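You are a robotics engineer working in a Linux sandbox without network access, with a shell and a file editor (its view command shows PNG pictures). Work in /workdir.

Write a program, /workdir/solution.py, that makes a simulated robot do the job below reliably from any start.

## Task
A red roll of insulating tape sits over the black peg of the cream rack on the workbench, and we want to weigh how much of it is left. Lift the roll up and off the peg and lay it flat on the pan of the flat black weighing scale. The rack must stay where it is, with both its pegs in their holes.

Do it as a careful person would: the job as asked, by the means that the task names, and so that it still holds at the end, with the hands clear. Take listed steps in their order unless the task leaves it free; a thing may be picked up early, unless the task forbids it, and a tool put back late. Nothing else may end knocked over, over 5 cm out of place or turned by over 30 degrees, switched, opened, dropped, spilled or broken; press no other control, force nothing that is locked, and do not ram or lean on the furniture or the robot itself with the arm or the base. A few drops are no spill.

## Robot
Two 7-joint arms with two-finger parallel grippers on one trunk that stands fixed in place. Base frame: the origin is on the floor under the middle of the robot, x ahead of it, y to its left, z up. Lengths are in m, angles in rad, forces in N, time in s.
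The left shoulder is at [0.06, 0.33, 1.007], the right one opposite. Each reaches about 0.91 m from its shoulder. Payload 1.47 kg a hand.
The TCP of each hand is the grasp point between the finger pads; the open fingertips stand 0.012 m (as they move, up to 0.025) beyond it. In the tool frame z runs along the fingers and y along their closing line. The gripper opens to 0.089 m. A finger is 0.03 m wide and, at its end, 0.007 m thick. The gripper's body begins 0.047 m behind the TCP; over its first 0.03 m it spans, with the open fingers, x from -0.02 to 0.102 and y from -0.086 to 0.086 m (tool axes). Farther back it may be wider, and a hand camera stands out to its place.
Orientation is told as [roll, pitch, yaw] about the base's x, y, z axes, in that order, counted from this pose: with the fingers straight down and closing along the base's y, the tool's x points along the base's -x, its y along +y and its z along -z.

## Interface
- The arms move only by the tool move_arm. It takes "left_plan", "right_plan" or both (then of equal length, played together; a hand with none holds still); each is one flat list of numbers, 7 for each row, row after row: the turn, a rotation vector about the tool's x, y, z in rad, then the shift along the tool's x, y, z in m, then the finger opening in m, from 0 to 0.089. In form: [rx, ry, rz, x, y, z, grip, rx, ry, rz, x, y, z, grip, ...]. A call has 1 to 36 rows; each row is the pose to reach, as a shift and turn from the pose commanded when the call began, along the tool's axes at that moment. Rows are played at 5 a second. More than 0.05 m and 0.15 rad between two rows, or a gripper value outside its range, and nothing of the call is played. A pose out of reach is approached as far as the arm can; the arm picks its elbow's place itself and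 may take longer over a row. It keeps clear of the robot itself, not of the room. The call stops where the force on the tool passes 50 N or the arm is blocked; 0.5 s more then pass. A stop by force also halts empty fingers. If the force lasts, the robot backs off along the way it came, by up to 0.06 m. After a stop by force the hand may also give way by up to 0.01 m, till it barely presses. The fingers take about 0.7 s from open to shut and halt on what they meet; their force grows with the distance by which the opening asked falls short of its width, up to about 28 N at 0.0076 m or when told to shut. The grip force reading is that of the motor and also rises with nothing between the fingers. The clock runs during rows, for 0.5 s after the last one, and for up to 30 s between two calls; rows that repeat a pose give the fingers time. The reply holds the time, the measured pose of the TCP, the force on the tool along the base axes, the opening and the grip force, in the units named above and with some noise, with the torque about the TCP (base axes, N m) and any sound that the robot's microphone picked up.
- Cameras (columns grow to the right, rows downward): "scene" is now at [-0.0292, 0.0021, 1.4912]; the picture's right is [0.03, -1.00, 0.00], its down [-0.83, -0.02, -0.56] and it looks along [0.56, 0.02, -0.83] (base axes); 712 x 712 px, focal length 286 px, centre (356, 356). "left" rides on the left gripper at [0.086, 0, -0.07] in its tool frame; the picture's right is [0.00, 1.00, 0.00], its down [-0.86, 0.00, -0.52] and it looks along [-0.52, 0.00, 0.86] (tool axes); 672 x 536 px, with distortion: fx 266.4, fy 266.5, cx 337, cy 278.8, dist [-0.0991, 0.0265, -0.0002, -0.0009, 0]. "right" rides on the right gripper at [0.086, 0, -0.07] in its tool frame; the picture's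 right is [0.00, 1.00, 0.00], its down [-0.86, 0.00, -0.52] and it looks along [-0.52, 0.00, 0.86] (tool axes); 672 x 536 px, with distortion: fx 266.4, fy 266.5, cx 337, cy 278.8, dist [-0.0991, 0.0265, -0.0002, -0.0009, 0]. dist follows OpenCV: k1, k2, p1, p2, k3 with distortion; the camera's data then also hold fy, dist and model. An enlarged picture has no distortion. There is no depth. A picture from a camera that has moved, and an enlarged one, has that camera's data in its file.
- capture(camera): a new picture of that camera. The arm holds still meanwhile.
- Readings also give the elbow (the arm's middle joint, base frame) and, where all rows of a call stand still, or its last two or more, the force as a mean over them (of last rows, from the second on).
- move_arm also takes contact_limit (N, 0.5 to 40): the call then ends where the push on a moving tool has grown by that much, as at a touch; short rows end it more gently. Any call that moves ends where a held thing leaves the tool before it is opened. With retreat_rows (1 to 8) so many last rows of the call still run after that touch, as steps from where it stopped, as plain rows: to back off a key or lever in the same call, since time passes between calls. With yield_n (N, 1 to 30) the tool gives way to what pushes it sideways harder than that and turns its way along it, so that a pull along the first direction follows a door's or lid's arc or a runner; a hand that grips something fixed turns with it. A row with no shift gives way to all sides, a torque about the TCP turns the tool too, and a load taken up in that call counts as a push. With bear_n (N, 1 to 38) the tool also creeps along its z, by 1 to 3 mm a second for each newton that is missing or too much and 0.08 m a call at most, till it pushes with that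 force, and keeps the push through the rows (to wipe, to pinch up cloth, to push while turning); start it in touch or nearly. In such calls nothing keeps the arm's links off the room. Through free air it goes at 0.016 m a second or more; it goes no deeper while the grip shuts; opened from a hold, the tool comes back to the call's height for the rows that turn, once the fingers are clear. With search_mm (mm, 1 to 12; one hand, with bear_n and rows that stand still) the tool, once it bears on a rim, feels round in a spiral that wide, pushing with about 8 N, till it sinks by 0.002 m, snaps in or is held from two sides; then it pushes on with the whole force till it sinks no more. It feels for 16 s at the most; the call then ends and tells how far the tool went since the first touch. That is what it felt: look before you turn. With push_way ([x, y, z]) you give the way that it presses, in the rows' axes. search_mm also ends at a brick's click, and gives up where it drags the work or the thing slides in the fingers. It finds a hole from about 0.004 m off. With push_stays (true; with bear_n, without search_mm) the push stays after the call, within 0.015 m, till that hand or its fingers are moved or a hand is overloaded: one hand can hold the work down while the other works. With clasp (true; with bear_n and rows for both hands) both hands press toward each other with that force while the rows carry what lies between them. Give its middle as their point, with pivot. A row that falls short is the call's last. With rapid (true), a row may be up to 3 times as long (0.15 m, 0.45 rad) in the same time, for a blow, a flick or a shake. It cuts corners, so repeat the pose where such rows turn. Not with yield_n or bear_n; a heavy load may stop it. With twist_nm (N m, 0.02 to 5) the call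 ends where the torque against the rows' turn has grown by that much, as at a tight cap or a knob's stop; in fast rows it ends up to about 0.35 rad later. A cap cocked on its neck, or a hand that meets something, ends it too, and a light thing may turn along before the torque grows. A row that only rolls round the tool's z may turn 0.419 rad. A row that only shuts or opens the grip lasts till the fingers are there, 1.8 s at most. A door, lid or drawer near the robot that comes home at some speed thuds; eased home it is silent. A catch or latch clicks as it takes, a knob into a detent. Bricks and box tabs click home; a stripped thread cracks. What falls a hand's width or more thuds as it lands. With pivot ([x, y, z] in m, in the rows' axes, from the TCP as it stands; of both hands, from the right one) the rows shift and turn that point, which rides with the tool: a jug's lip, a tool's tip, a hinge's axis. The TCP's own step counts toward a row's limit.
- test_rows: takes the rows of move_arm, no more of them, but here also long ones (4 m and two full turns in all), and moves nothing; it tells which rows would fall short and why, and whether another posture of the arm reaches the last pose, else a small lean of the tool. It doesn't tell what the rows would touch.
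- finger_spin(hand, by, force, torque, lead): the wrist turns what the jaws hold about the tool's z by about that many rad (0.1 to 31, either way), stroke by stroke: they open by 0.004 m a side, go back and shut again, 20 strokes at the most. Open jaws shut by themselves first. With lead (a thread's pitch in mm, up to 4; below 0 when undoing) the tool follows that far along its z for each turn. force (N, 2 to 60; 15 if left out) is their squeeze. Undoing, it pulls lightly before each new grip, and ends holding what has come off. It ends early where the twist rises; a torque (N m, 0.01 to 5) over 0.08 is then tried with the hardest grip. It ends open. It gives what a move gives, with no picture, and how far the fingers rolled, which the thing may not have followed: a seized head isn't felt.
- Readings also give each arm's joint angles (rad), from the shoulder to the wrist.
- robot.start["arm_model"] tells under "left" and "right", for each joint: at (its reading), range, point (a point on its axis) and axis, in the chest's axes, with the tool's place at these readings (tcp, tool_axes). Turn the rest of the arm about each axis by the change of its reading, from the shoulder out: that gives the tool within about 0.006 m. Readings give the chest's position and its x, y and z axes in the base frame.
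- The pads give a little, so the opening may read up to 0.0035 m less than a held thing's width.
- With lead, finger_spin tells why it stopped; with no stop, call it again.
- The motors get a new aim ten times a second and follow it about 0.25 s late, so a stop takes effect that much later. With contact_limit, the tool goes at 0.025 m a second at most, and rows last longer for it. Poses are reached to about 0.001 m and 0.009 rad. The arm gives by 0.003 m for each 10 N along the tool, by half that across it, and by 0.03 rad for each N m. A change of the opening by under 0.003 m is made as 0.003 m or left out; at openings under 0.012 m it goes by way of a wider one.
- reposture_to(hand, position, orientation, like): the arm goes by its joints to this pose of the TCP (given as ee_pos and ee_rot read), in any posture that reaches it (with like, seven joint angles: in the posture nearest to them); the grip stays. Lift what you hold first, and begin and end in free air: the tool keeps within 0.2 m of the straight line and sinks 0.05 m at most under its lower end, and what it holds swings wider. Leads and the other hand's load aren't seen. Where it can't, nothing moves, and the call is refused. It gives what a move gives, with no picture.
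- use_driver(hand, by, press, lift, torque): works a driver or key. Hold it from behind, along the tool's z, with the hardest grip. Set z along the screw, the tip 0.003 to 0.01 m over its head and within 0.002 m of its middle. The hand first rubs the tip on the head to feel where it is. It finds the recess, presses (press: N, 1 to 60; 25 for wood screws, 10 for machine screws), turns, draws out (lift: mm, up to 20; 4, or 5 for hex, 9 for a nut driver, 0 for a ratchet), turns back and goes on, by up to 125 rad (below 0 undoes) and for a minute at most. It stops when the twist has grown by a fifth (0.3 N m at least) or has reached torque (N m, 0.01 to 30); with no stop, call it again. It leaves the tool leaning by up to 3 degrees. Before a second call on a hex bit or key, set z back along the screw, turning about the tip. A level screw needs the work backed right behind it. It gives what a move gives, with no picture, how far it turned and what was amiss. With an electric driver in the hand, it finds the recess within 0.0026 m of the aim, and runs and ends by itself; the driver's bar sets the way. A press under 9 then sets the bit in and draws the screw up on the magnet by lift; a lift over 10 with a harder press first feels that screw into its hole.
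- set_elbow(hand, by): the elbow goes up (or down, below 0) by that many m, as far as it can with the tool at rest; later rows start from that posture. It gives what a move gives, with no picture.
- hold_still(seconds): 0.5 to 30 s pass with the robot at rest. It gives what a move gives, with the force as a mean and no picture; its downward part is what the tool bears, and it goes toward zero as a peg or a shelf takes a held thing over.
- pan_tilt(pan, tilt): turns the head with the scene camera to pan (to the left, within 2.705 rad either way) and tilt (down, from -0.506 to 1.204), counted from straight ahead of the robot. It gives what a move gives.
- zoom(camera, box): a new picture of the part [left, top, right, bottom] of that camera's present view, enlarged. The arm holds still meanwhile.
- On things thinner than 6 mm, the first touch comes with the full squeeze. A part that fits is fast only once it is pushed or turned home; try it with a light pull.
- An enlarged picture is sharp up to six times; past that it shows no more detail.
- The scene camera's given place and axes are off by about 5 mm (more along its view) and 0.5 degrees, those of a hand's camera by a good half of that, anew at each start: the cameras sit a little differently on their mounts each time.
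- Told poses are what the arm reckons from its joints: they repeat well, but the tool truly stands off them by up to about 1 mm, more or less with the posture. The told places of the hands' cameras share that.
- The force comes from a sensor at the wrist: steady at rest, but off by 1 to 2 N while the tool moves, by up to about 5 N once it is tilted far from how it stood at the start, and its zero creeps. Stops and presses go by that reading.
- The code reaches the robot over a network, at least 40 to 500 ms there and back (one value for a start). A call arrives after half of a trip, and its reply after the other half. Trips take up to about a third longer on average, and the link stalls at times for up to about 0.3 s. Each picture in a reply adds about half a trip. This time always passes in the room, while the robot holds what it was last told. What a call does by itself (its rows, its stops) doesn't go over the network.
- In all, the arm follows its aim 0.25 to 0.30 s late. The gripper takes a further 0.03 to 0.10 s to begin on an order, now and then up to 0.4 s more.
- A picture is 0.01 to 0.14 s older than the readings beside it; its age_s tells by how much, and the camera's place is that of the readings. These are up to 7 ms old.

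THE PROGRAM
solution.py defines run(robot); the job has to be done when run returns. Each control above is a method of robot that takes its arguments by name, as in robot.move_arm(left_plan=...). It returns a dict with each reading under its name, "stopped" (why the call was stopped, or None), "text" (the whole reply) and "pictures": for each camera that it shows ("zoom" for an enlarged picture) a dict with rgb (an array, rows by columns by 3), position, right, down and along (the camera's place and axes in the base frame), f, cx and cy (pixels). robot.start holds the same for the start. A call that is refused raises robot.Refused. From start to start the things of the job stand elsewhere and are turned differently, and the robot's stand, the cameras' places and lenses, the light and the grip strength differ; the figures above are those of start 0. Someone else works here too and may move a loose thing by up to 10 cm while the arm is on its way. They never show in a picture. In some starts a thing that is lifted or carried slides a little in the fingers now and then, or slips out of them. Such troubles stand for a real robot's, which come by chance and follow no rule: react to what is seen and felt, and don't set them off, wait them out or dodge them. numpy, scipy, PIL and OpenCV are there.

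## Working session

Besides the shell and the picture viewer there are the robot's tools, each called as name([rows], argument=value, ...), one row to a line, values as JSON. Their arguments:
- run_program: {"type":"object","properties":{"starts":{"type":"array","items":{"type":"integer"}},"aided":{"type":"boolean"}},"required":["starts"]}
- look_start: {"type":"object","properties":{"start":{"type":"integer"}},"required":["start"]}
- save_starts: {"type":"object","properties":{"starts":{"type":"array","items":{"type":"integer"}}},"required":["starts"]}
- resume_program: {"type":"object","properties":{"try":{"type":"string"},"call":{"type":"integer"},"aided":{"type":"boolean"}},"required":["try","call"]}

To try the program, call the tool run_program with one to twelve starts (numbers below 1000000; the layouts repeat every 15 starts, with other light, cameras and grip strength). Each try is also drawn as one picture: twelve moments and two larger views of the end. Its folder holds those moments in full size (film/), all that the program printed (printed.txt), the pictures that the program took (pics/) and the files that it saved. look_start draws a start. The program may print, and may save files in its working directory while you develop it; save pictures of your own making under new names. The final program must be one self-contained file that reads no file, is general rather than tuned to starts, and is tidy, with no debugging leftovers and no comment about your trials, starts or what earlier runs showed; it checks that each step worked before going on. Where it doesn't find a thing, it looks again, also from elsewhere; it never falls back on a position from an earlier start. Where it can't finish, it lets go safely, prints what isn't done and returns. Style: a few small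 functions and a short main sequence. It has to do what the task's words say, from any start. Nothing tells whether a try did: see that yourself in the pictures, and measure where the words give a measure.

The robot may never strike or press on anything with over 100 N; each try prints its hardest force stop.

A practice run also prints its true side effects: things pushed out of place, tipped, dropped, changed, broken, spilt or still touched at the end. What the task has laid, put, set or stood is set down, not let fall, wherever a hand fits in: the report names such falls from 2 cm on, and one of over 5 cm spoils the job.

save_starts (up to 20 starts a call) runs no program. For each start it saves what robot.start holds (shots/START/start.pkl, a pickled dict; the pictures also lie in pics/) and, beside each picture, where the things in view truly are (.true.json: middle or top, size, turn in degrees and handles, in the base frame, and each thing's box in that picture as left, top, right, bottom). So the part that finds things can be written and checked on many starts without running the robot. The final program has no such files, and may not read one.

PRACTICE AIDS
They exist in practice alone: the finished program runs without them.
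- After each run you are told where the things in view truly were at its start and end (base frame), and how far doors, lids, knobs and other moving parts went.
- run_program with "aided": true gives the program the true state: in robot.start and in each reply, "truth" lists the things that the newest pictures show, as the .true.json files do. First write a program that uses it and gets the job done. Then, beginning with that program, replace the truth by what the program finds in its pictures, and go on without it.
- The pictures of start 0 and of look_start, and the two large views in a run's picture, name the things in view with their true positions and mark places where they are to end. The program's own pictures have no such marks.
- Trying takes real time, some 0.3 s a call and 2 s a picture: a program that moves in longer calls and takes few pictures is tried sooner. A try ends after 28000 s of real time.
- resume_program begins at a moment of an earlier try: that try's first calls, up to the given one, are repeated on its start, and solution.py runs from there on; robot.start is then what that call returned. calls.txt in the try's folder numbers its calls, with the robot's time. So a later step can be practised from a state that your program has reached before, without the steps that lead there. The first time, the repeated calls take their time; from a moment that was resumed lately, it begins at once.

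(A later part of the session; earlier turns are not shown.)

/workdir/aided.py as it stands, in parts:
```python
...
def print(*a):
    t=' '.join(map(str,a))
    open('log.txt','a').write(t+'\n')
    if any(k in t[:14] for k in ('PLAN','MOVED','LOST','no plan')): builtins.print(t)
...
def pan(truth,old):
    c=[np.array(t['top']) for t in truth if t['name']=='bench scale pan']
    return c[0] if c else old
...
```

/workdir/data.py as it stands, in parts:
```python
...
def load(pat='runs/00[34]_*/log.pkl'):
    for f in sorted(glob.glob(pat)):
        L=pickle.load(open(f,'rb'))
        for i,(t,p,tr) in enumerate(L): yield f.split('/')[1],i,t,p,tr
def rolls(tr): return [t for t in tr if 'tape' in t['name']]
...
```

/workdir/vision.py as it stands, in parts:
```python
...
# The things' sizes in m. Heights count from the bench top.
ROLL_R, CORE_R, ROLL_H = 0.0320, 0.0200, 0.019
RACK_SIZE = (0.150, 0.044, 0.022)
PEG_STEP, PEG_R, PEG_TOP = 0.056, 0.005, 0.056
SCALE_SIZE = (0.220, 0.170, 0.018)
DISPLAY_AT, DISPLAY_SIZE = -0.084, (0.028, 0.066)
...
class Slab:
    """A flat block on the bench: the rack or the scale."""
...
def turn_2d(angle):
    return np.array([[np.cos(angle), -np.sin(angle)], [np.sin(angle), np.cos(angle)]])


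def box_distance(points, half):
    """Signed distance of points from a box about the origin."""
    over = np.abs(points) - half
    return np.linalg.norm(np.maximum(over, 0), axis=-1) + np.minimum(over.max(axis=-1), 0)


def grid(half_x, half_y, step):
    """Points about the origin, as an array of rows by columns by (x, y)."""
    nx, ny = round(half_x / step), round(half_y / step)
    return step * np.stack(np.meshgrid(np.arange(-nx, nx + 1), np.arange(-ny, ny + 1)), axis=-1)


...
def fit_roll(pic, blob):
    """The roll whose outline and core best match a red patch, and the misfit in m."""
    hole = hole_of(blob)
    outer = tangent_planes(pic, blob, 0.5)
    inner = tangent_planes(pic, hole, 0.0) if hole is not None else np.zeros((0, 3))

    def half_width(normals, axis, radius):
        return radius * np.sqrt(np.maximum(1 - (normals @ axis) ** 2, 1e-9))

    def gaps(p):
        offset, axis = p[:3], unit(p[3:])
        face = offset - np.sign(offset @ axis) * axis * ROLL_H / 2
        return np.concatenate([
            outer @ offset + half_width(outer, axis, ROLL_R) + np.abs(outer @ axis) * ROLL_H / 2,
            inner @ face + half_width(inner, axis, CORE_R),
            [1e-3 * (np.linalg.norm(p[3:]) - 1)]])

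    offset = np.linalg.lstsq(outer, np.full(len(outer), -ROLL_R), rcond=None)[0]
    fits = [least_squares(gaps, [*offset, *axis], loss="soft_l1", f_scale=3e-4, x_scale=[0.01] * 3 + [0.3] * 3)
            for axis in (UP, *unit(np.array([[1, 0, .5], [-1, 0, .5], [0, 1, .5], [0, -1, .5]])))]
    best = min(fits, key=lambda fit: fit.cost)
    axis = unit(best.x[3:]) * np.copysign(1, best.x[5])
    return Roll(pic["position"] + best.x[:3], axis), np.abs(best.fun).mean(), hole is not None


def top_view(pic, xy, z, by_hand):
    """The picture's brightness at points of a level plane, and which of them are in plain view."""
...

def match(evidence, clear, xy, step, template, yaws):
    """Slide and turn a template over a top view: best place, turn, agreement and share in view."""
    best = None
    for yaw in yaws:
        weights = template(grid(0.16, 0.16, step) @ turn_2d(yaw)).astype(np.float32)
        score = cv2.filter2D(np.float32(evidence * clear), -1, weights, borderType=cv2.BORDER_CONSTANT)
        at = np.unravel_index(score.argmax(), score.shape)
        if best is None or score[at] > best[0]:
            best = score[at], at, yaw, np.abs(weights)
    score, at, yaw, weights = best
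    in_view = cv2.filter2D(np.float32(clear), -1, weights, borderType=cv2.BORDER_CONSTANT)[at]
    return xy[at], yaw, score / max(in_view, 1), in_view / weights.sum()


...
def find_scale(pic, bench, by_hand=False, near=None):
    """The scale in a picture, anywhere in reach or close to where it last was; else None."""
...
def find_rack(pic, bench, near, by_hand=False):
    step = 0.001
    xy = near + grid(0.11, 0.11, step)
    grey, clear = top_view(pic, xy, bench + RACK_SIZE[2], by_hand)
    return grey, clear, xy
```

```bash
cd /workdir; sed -i 's/outer = tangent_planes(pic, blob, 0.5)/outer = tangent_planes(pic, blob, 0.0)/; s/ROLL_R, CORE_R, ROLL_H = 0.0320/ROLL_R, CORE_R, ROLL_H = 0.0322/' vision.py
cat > t2.py <<'E'
from vision import *; from data import *
import collections,time
from PIL import Image
R=collections.defaultdict(list); ims=[]
for run,i,t,p,tr in load():
    if run.endswith('11'): continue
    P=np.array(pan(tr)['top'][:2]); S=P-[.018,0]
    if t in ('scene','over','hand','down','lifted'):
        t0=time.time()
        o=find_scale(p,.8,t!='scene',None if t=='scene' else Slab(S+[.05,-.06],.3,SCALE_SIZE))
        if o is None: print('none',run,t); continue
        s,a,v=o
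        R[t].append([*(s.xy-S)*1000,np.degrees(np.angle(np.exp(1j*s.yaw))),a,v,time.time()-t0])
    if t in('scenezoom','handzoom') and i<4:
        c=np.array(rolls(tr)[0]['centre'])
        g,cl,xy=find_rack(p,.8,c[:2],t=='hand')
        ims.append(np.uint8(np.clip(g*cl/np.percentile(g,80)*200,0,255)))
np.set_printoptions(precision=2,suppress=True,linewidth=150)
for k,v in R.items():
    v=np.array(v); print(k,len(v)); print('  mean',v.mean(0),'\n  std ',v.std(0),'\n  min ',v.min(0),'\n  max ',v.max(0))
print(np.array(R['hand']))
M=Image.new('L',(221*8,221*4))
for i,im in enumerate(ims): M.paste(Image.fromarray(im),((i%8)*221,(i//8)*221))
M.save('pics/a.png')
E
time python3 t2.py
```

```text
scene 34
  mean [-0.29  1.06  0.    0.75  0.99  0.36] 
  std  [10.08  3.42  0.    0.05  0.01  0.01] 
  min  [-19.    -6.     0.     0.65   0.97   0.35] 
  max  [14.   10.    0.    0.84  1.    0.39]
hand 22
  mean [-38.36 -82.73   5.46   0.66   0.52   0.09] 
  std  [ 68.7  113.24  20.88   0.18   0.2    0.  ] 
  min  [-202.   -324.    -30.81    0.34    0.2     0.09] 
  max  [ 2.    0.   71.19  0.92  1.    0.1 ]
lifted 22
  mean [-28.   -82.18   8.87   0.65   0.45   0.09] 
  std  [ 77.16 110.53  25.34   0.17   0.15   0.  ] 
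  min  [-194.   -324.    -24.81    0.34    0.24    0.09] 
  max  [158.     0.    77.19   0.85   0.84   0.1 ]
over 16
  mean [ 1.5   0.   -0.06  0.84  0.43  0.09] 
  std  [3.43 3.46 1.3  0.07 0.06 0.  ] 
  min  [-6.   -8.   -0.81  0.72  0.35  0.09] 
  max  [6.   4.   2.19 0.95 0.57 0.1 ]
down 15
  mean [-7.07  1.33 -0.41  0.8   0.41  0.09] 
  std  [19.35  2.39  1.02  0.15  0.02  0.  ] 
  min  [-58.    -4.    -0.81   0.46   0.37   0.09] 
  max  [6.   4.   2.19 0.97 0.46 0.1 ]
[[ -18.   -180.     41.19    0.34    0.45    0.09]
 [  -2.     -8.     -0.81    0.77    0.4     0.09]
 [-134.   -232.    -30.81    0.41    0.59    0.09]
 [   2.     -8.     -0.81    0.77    0.62    0.09]
 [   2.     -8.     -0.81    0.77    0.62    0.09]
 [-202.   -252.      2.19    0.44    0.43    0.09]
 [   2.     -8.     -0.81    0.74    0.79    0.09]
 [  -2.      0.     -0.81    0.8     1.      0.09]
 [-186.   -292.     -0.81    0.49    0.4     0.09]
 [  -2.     -8.     -0.81    0.79    0.36    0.09]
 [  -2.     -8.     -0.81    0.75    0.36    0.09]
 [  -2.     -8.     -0.81    0.75    0.36    0.09]
 [ -58.   -216.     71.19    0.38    0.4     0.09]
 [-194.   -324.     -0.81    0.46    0.37    0.09]
 [  -2.     -8.     -0.81    0.74    0.7     0.09]
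 [   2.     -8.     -0.81    0.75    0.71    0.09]
 [  -2.      0.     -0.81    0.7     0.76    0.09]
 [  -2.      0.     -0.81    0.7     0.75    0.09]
 [  -2.    -12.     -0.81    0.81    0.4     0.09]
 [   2.    -16.     -0.81    0.92    0.2     0.09]
 [  -6.    -12.     -0.81    0.83    0.27    0.1 ]
 [ -38.   -212.     50.19    0.36    0.44    0.1 ]]
real	0m19.970s
user	0m19.989s
sys	0m0.124s
```

View /workdir/pics/a.png

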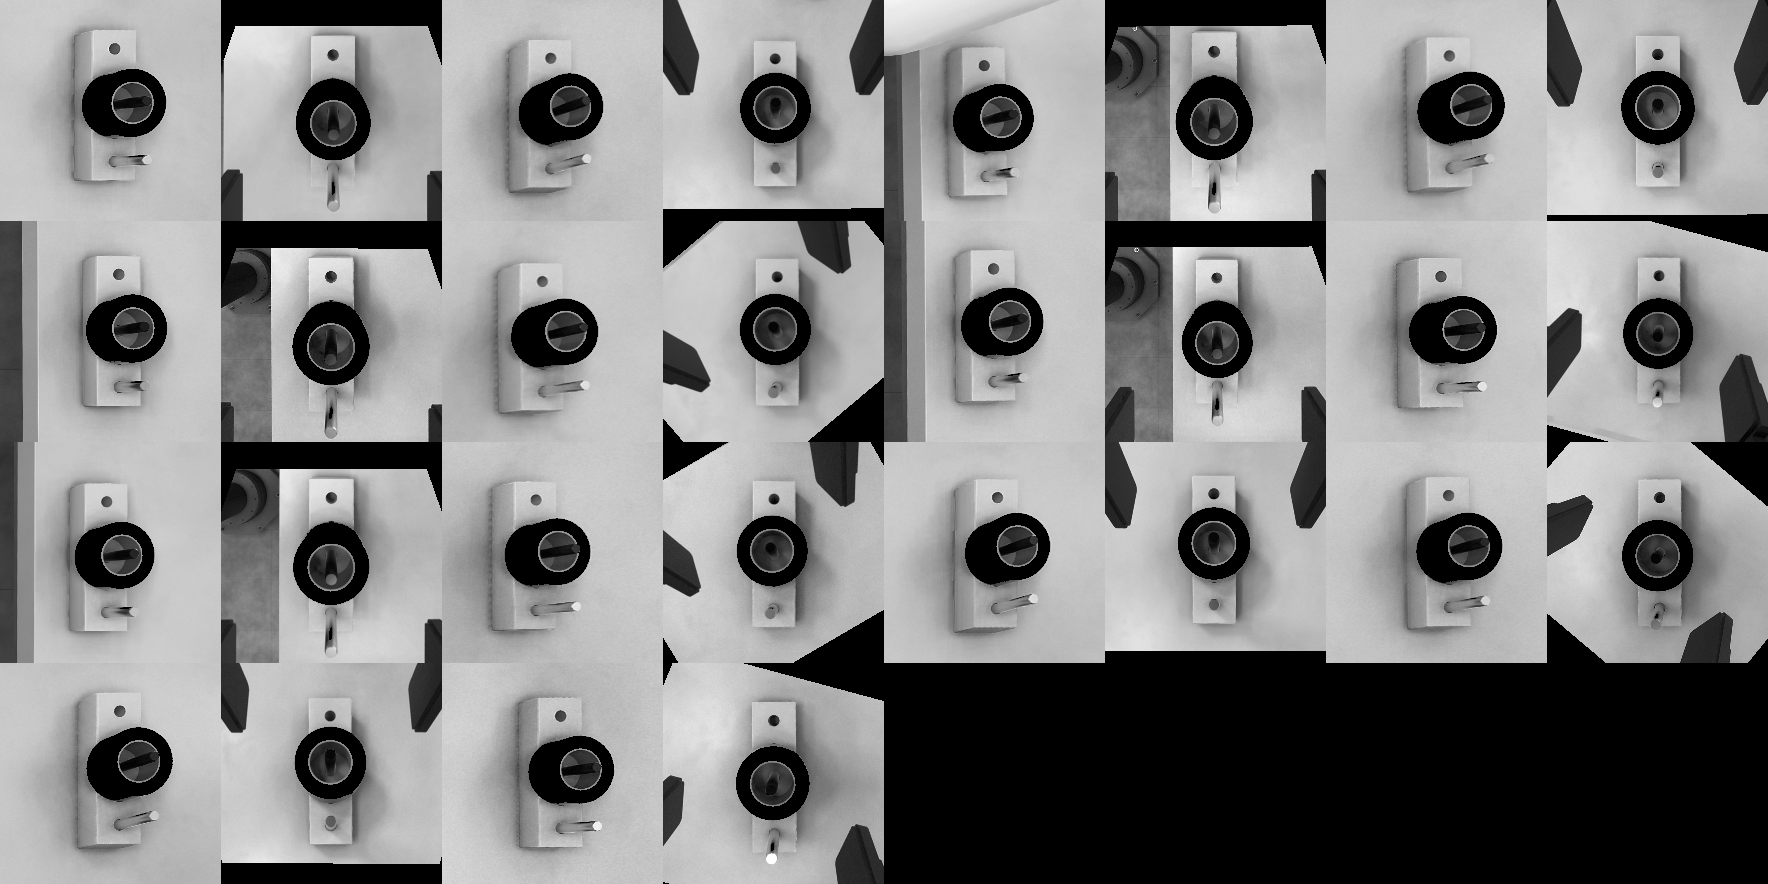

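```bash
cd /workdir; python3 - <<'E'
s=open('vision.py').read()
i=s.index('def match(')
s=s[:i]+'''def match(evidence, clear, xy, template, yaws, window):
    """Slide and turn a template over a top view, within a window about its middle.

    Returns the best place and turn, how well it agrees, and the share of it that is in view.
    """
    step = xy[0, 1, 0] - xy[0, 0, 0]
    allowed = np.linalg.norm(xy - xy.mean(axis=(0, 1)), axis=-1) <= window
    patch = grid(step * 50, step * 50, step)
    tries = []
    for yaw in yaws:
        weights = np.float32(template(patch @ turn_2d(yaw)))
        score = cv2.filter2D(np.float32(evidence * clear), -1, weights, borderType=cv2.BORDER_CONSTANT)
        at = np.unravel_index(np.where(allowed, score, -np.inf).argmax(), score.shape)
        tries.append((score[at], at, yaw, np.abs(weights)))
    score, at, yaw, weights = max(tries, key=lambda t: t[0])
    in_view = cv2.filter2D(np.float32(clear), -1, weights, borderType=cv2.BORDER_CONSTANT)[at]
    return xy[at], yaw, score / max(in_view, 1), in_view / weights.sum()


def scale_template(uv):
    """Dark within the outline, light around it and in the display."""
    edge = box_distance(uv, np.array(SCALE_SIZE[:2]) / 2 - 0.02) - 0.02
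    display = box_distance(uv - [DISPLAY_AT, 0], np.array(DISPLAY_SIZE) / 2) < 0
    return np.select([display, edge < -0.016, edge < 0, edge < 0.016], [-1.5, 0.15, 1, -1], 0)


def find_scale(pic, bench, by_hand=False, near=None):
    """The scale in a picture, anywhere in reach or close to where it last was; else None."""
    step = 0.004
    xy = near.xy + grid(0.3, 0.3, step) if near else [0.7, 0] + grid(0.48, 0.8, step)
    yaws = near.yaw + np.radians(np.arange(-60, 61, 3)) if near else np.radians(np.arange(0, 360, 5))
    grey, clear = top_view(pic, xy, bench + SCALE_SIZE[2], by_hand)
    if clear.mean() < 0.02:
        return None
    dark = np.clip((0.55 - grey / np.percentile(grey[clear], 80)) / 0.15, -1, 1)
    place, yaw, agreement, in_view = match(dark, clear, xy, scale_template, yaws, 0.16 if near else 1)
    return Slab(place, yaw, SCALE_SIZE), agreement, in_view


def rack_template(uv):
    """Both ends lighter than the shade beside them, and a dark hole in one."""
    edge = box_distance(uv, np.array(RACK_SIZE[:2]) / 2)
    hole = np.linalg.norm(uv - [PEG_STEP, 0], axis=-1)
    middle = np.abs(uv[..., 0]) < ROLL_R
    return np.select([middle, hole < 0.005, hole < 0.010, edge < -0.004, edge < 0, edge < 0.004], [0, 6, -2, 0, -1, 1], 0)


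def find_rack(pic, bench, near, by_hand=False):
    xy = near + grid(0.11, 0.11, 0.0016)
    grey, clear = top_view(pic, xy, bench + RACK_SIZE[2], by_hand)
    around = cv2.medianBlur(np.uint8(grey), 15) + 1.0
    dark = np.clip((1 - grey / around) / 0.08, -1, 1)
    place, yaw, agreement, in_view = match(dark, clear, xy, rack_template, np.radians(np.arange(0, 360, 4)), 0.025)
    return Slab(place, yaw, RACK_SIZE), agreement, in_view
'''
open('vision.py','w').write(s)
E
cat > t3.py <<'E'
from vision import *; from data import *
import collections,time
R=collections.defaultdict(list); racks={}
for run,i,t,p,tr in load():
    if run.endswith('11'): continue
    c=np.array(rolls(tr)[0]['centre']); racks.setdefault(run,c[:2]); K=racks[run]
    if t in('scenezoom','handzoom','hand','scene'):
        on=np.linalg.norm(c[:2]-K)<.01
        for name,near in ([('on',K+[.004,-.003])] if on else [('old',K+[.004,-.003]),('false',c[:2])]):
            t0=time.time()
            s,a,v=find_rack(p,.8,near,t=='hand')
            R[t+'_'+name].append([*(s.xy-K)*1000,np.degrees(s.yaw),a,v,time.time()-t0])
np.set_printoptions(precision=2,suppress=True,linewidth=150)
for k,v in sorted(R.items()):
    v=np.array(v); print(k,len(v)); print('  min ',v.min(0),'\n  max ',v.max(0))
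print(np.array(R['hand_old']));print(np.array(R['handzoom_old']))
E
time python3 t3.py
```

```text
hand_false 6
  min  [-223.4    92.6   212.      0.13    0.5     0.2 ] 
  max  [ 59.   183.2  336.     0.29   0.8    0.21]
hand_old 6
  min  [ -7.2  -22.2   88.     0.3    0.69   0.2 ] 
  max  [  0.8    0.2  276.     0.39   0.9    0.21]
hand_on 16
  min  [-2.4  -4.6  92.    0.47  0.63  0.19] 
  max  [  5.6    3.4  272.     0.63   0.66   0.22]
handzoom_false 6
  min  [-209.6   107.4     0.      0.12    0.94    0.2 ] 
  max  [ 49.4  202.4  244.     0.26   1.     0.21]
handzoom_old 6
  min  [-12.  -27.    0.    0.   -0.    0.2] 
  max  [ 18.4   13.   296.     0.38   0.62   0.21]
handzoom_on 16
  min  [ -0.8   -3.   268.     0.42   0.93   0.19] 
  max  [  4.     5.   272.     0.54   1.     0.22]
scene_false 18
  min  [-193.    110.2     0.      0.12    0.52    0.19] 
  max  [ 64.   265.   332.     0.33   0.97   0.22]
scene_old 18
  min  [-16.8   -6.2   88.     0.21   1.     0.19] 
  max  [ 12.    11.4  272.     0.4    1.     0.22]
scene_on 16
  min  [-18.4   -6.2   88.     0.21   0.98   0.19] 
  max  [ 10.4   11.4  272.     0.42   1.     0.22]
scenezoom_false 18
  min  [-193.6   107.      0.      0.11    0.48    0.2 ] 
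  max  [ 48.   254.4  244.     0.28   0.99   0.22]
scenezoom_old 18
  min  [-18.4  -27.    80.     0.13   0.06   0.19] 
  max  [ 15.2   21.   272.     0.66   0.86   0.22]
scenezoom_on 16
  min  [-20.    -6.2  268.     0.34   0.97   0.19] 
  max  [ 13.6   11.4  276.     0.43   0.99   0.22]
[[ -7.2    0.2  276.     0.3    0.9    0.2 ]
 [ -0.8  -22.2   88.     0.33   0.7    0.2 ]
 [ -0.8  -22.2   88.     0.34   0.69   0.21]
 [  0.8  -22.2   88.     0.34   0.7    0.21]
 [ -2.4    0.2  272.     0.39   0.76   0.2 ]
 [ -2.4    0.2  272.     0.37   0.82   0.2 ]]
[[ -2.4  -27.     0.     0.     0.     0.2 ]
 [  4.   -22.2   92.     0.34   0.62   0.21]
 [  4.   -22.2   92.     0.38   0.57   0.2 ]
 [  4.   -22.2   92.     0.37   0.56   0.2 ]
 [-12.    13.   164.     0.    -0.     0.2 ]
 [ 18.4    1.8  296.     0.    -0.     0.2 ]]
real	0m33.329s
user	0m33.125s
sys	0m0.312s
```

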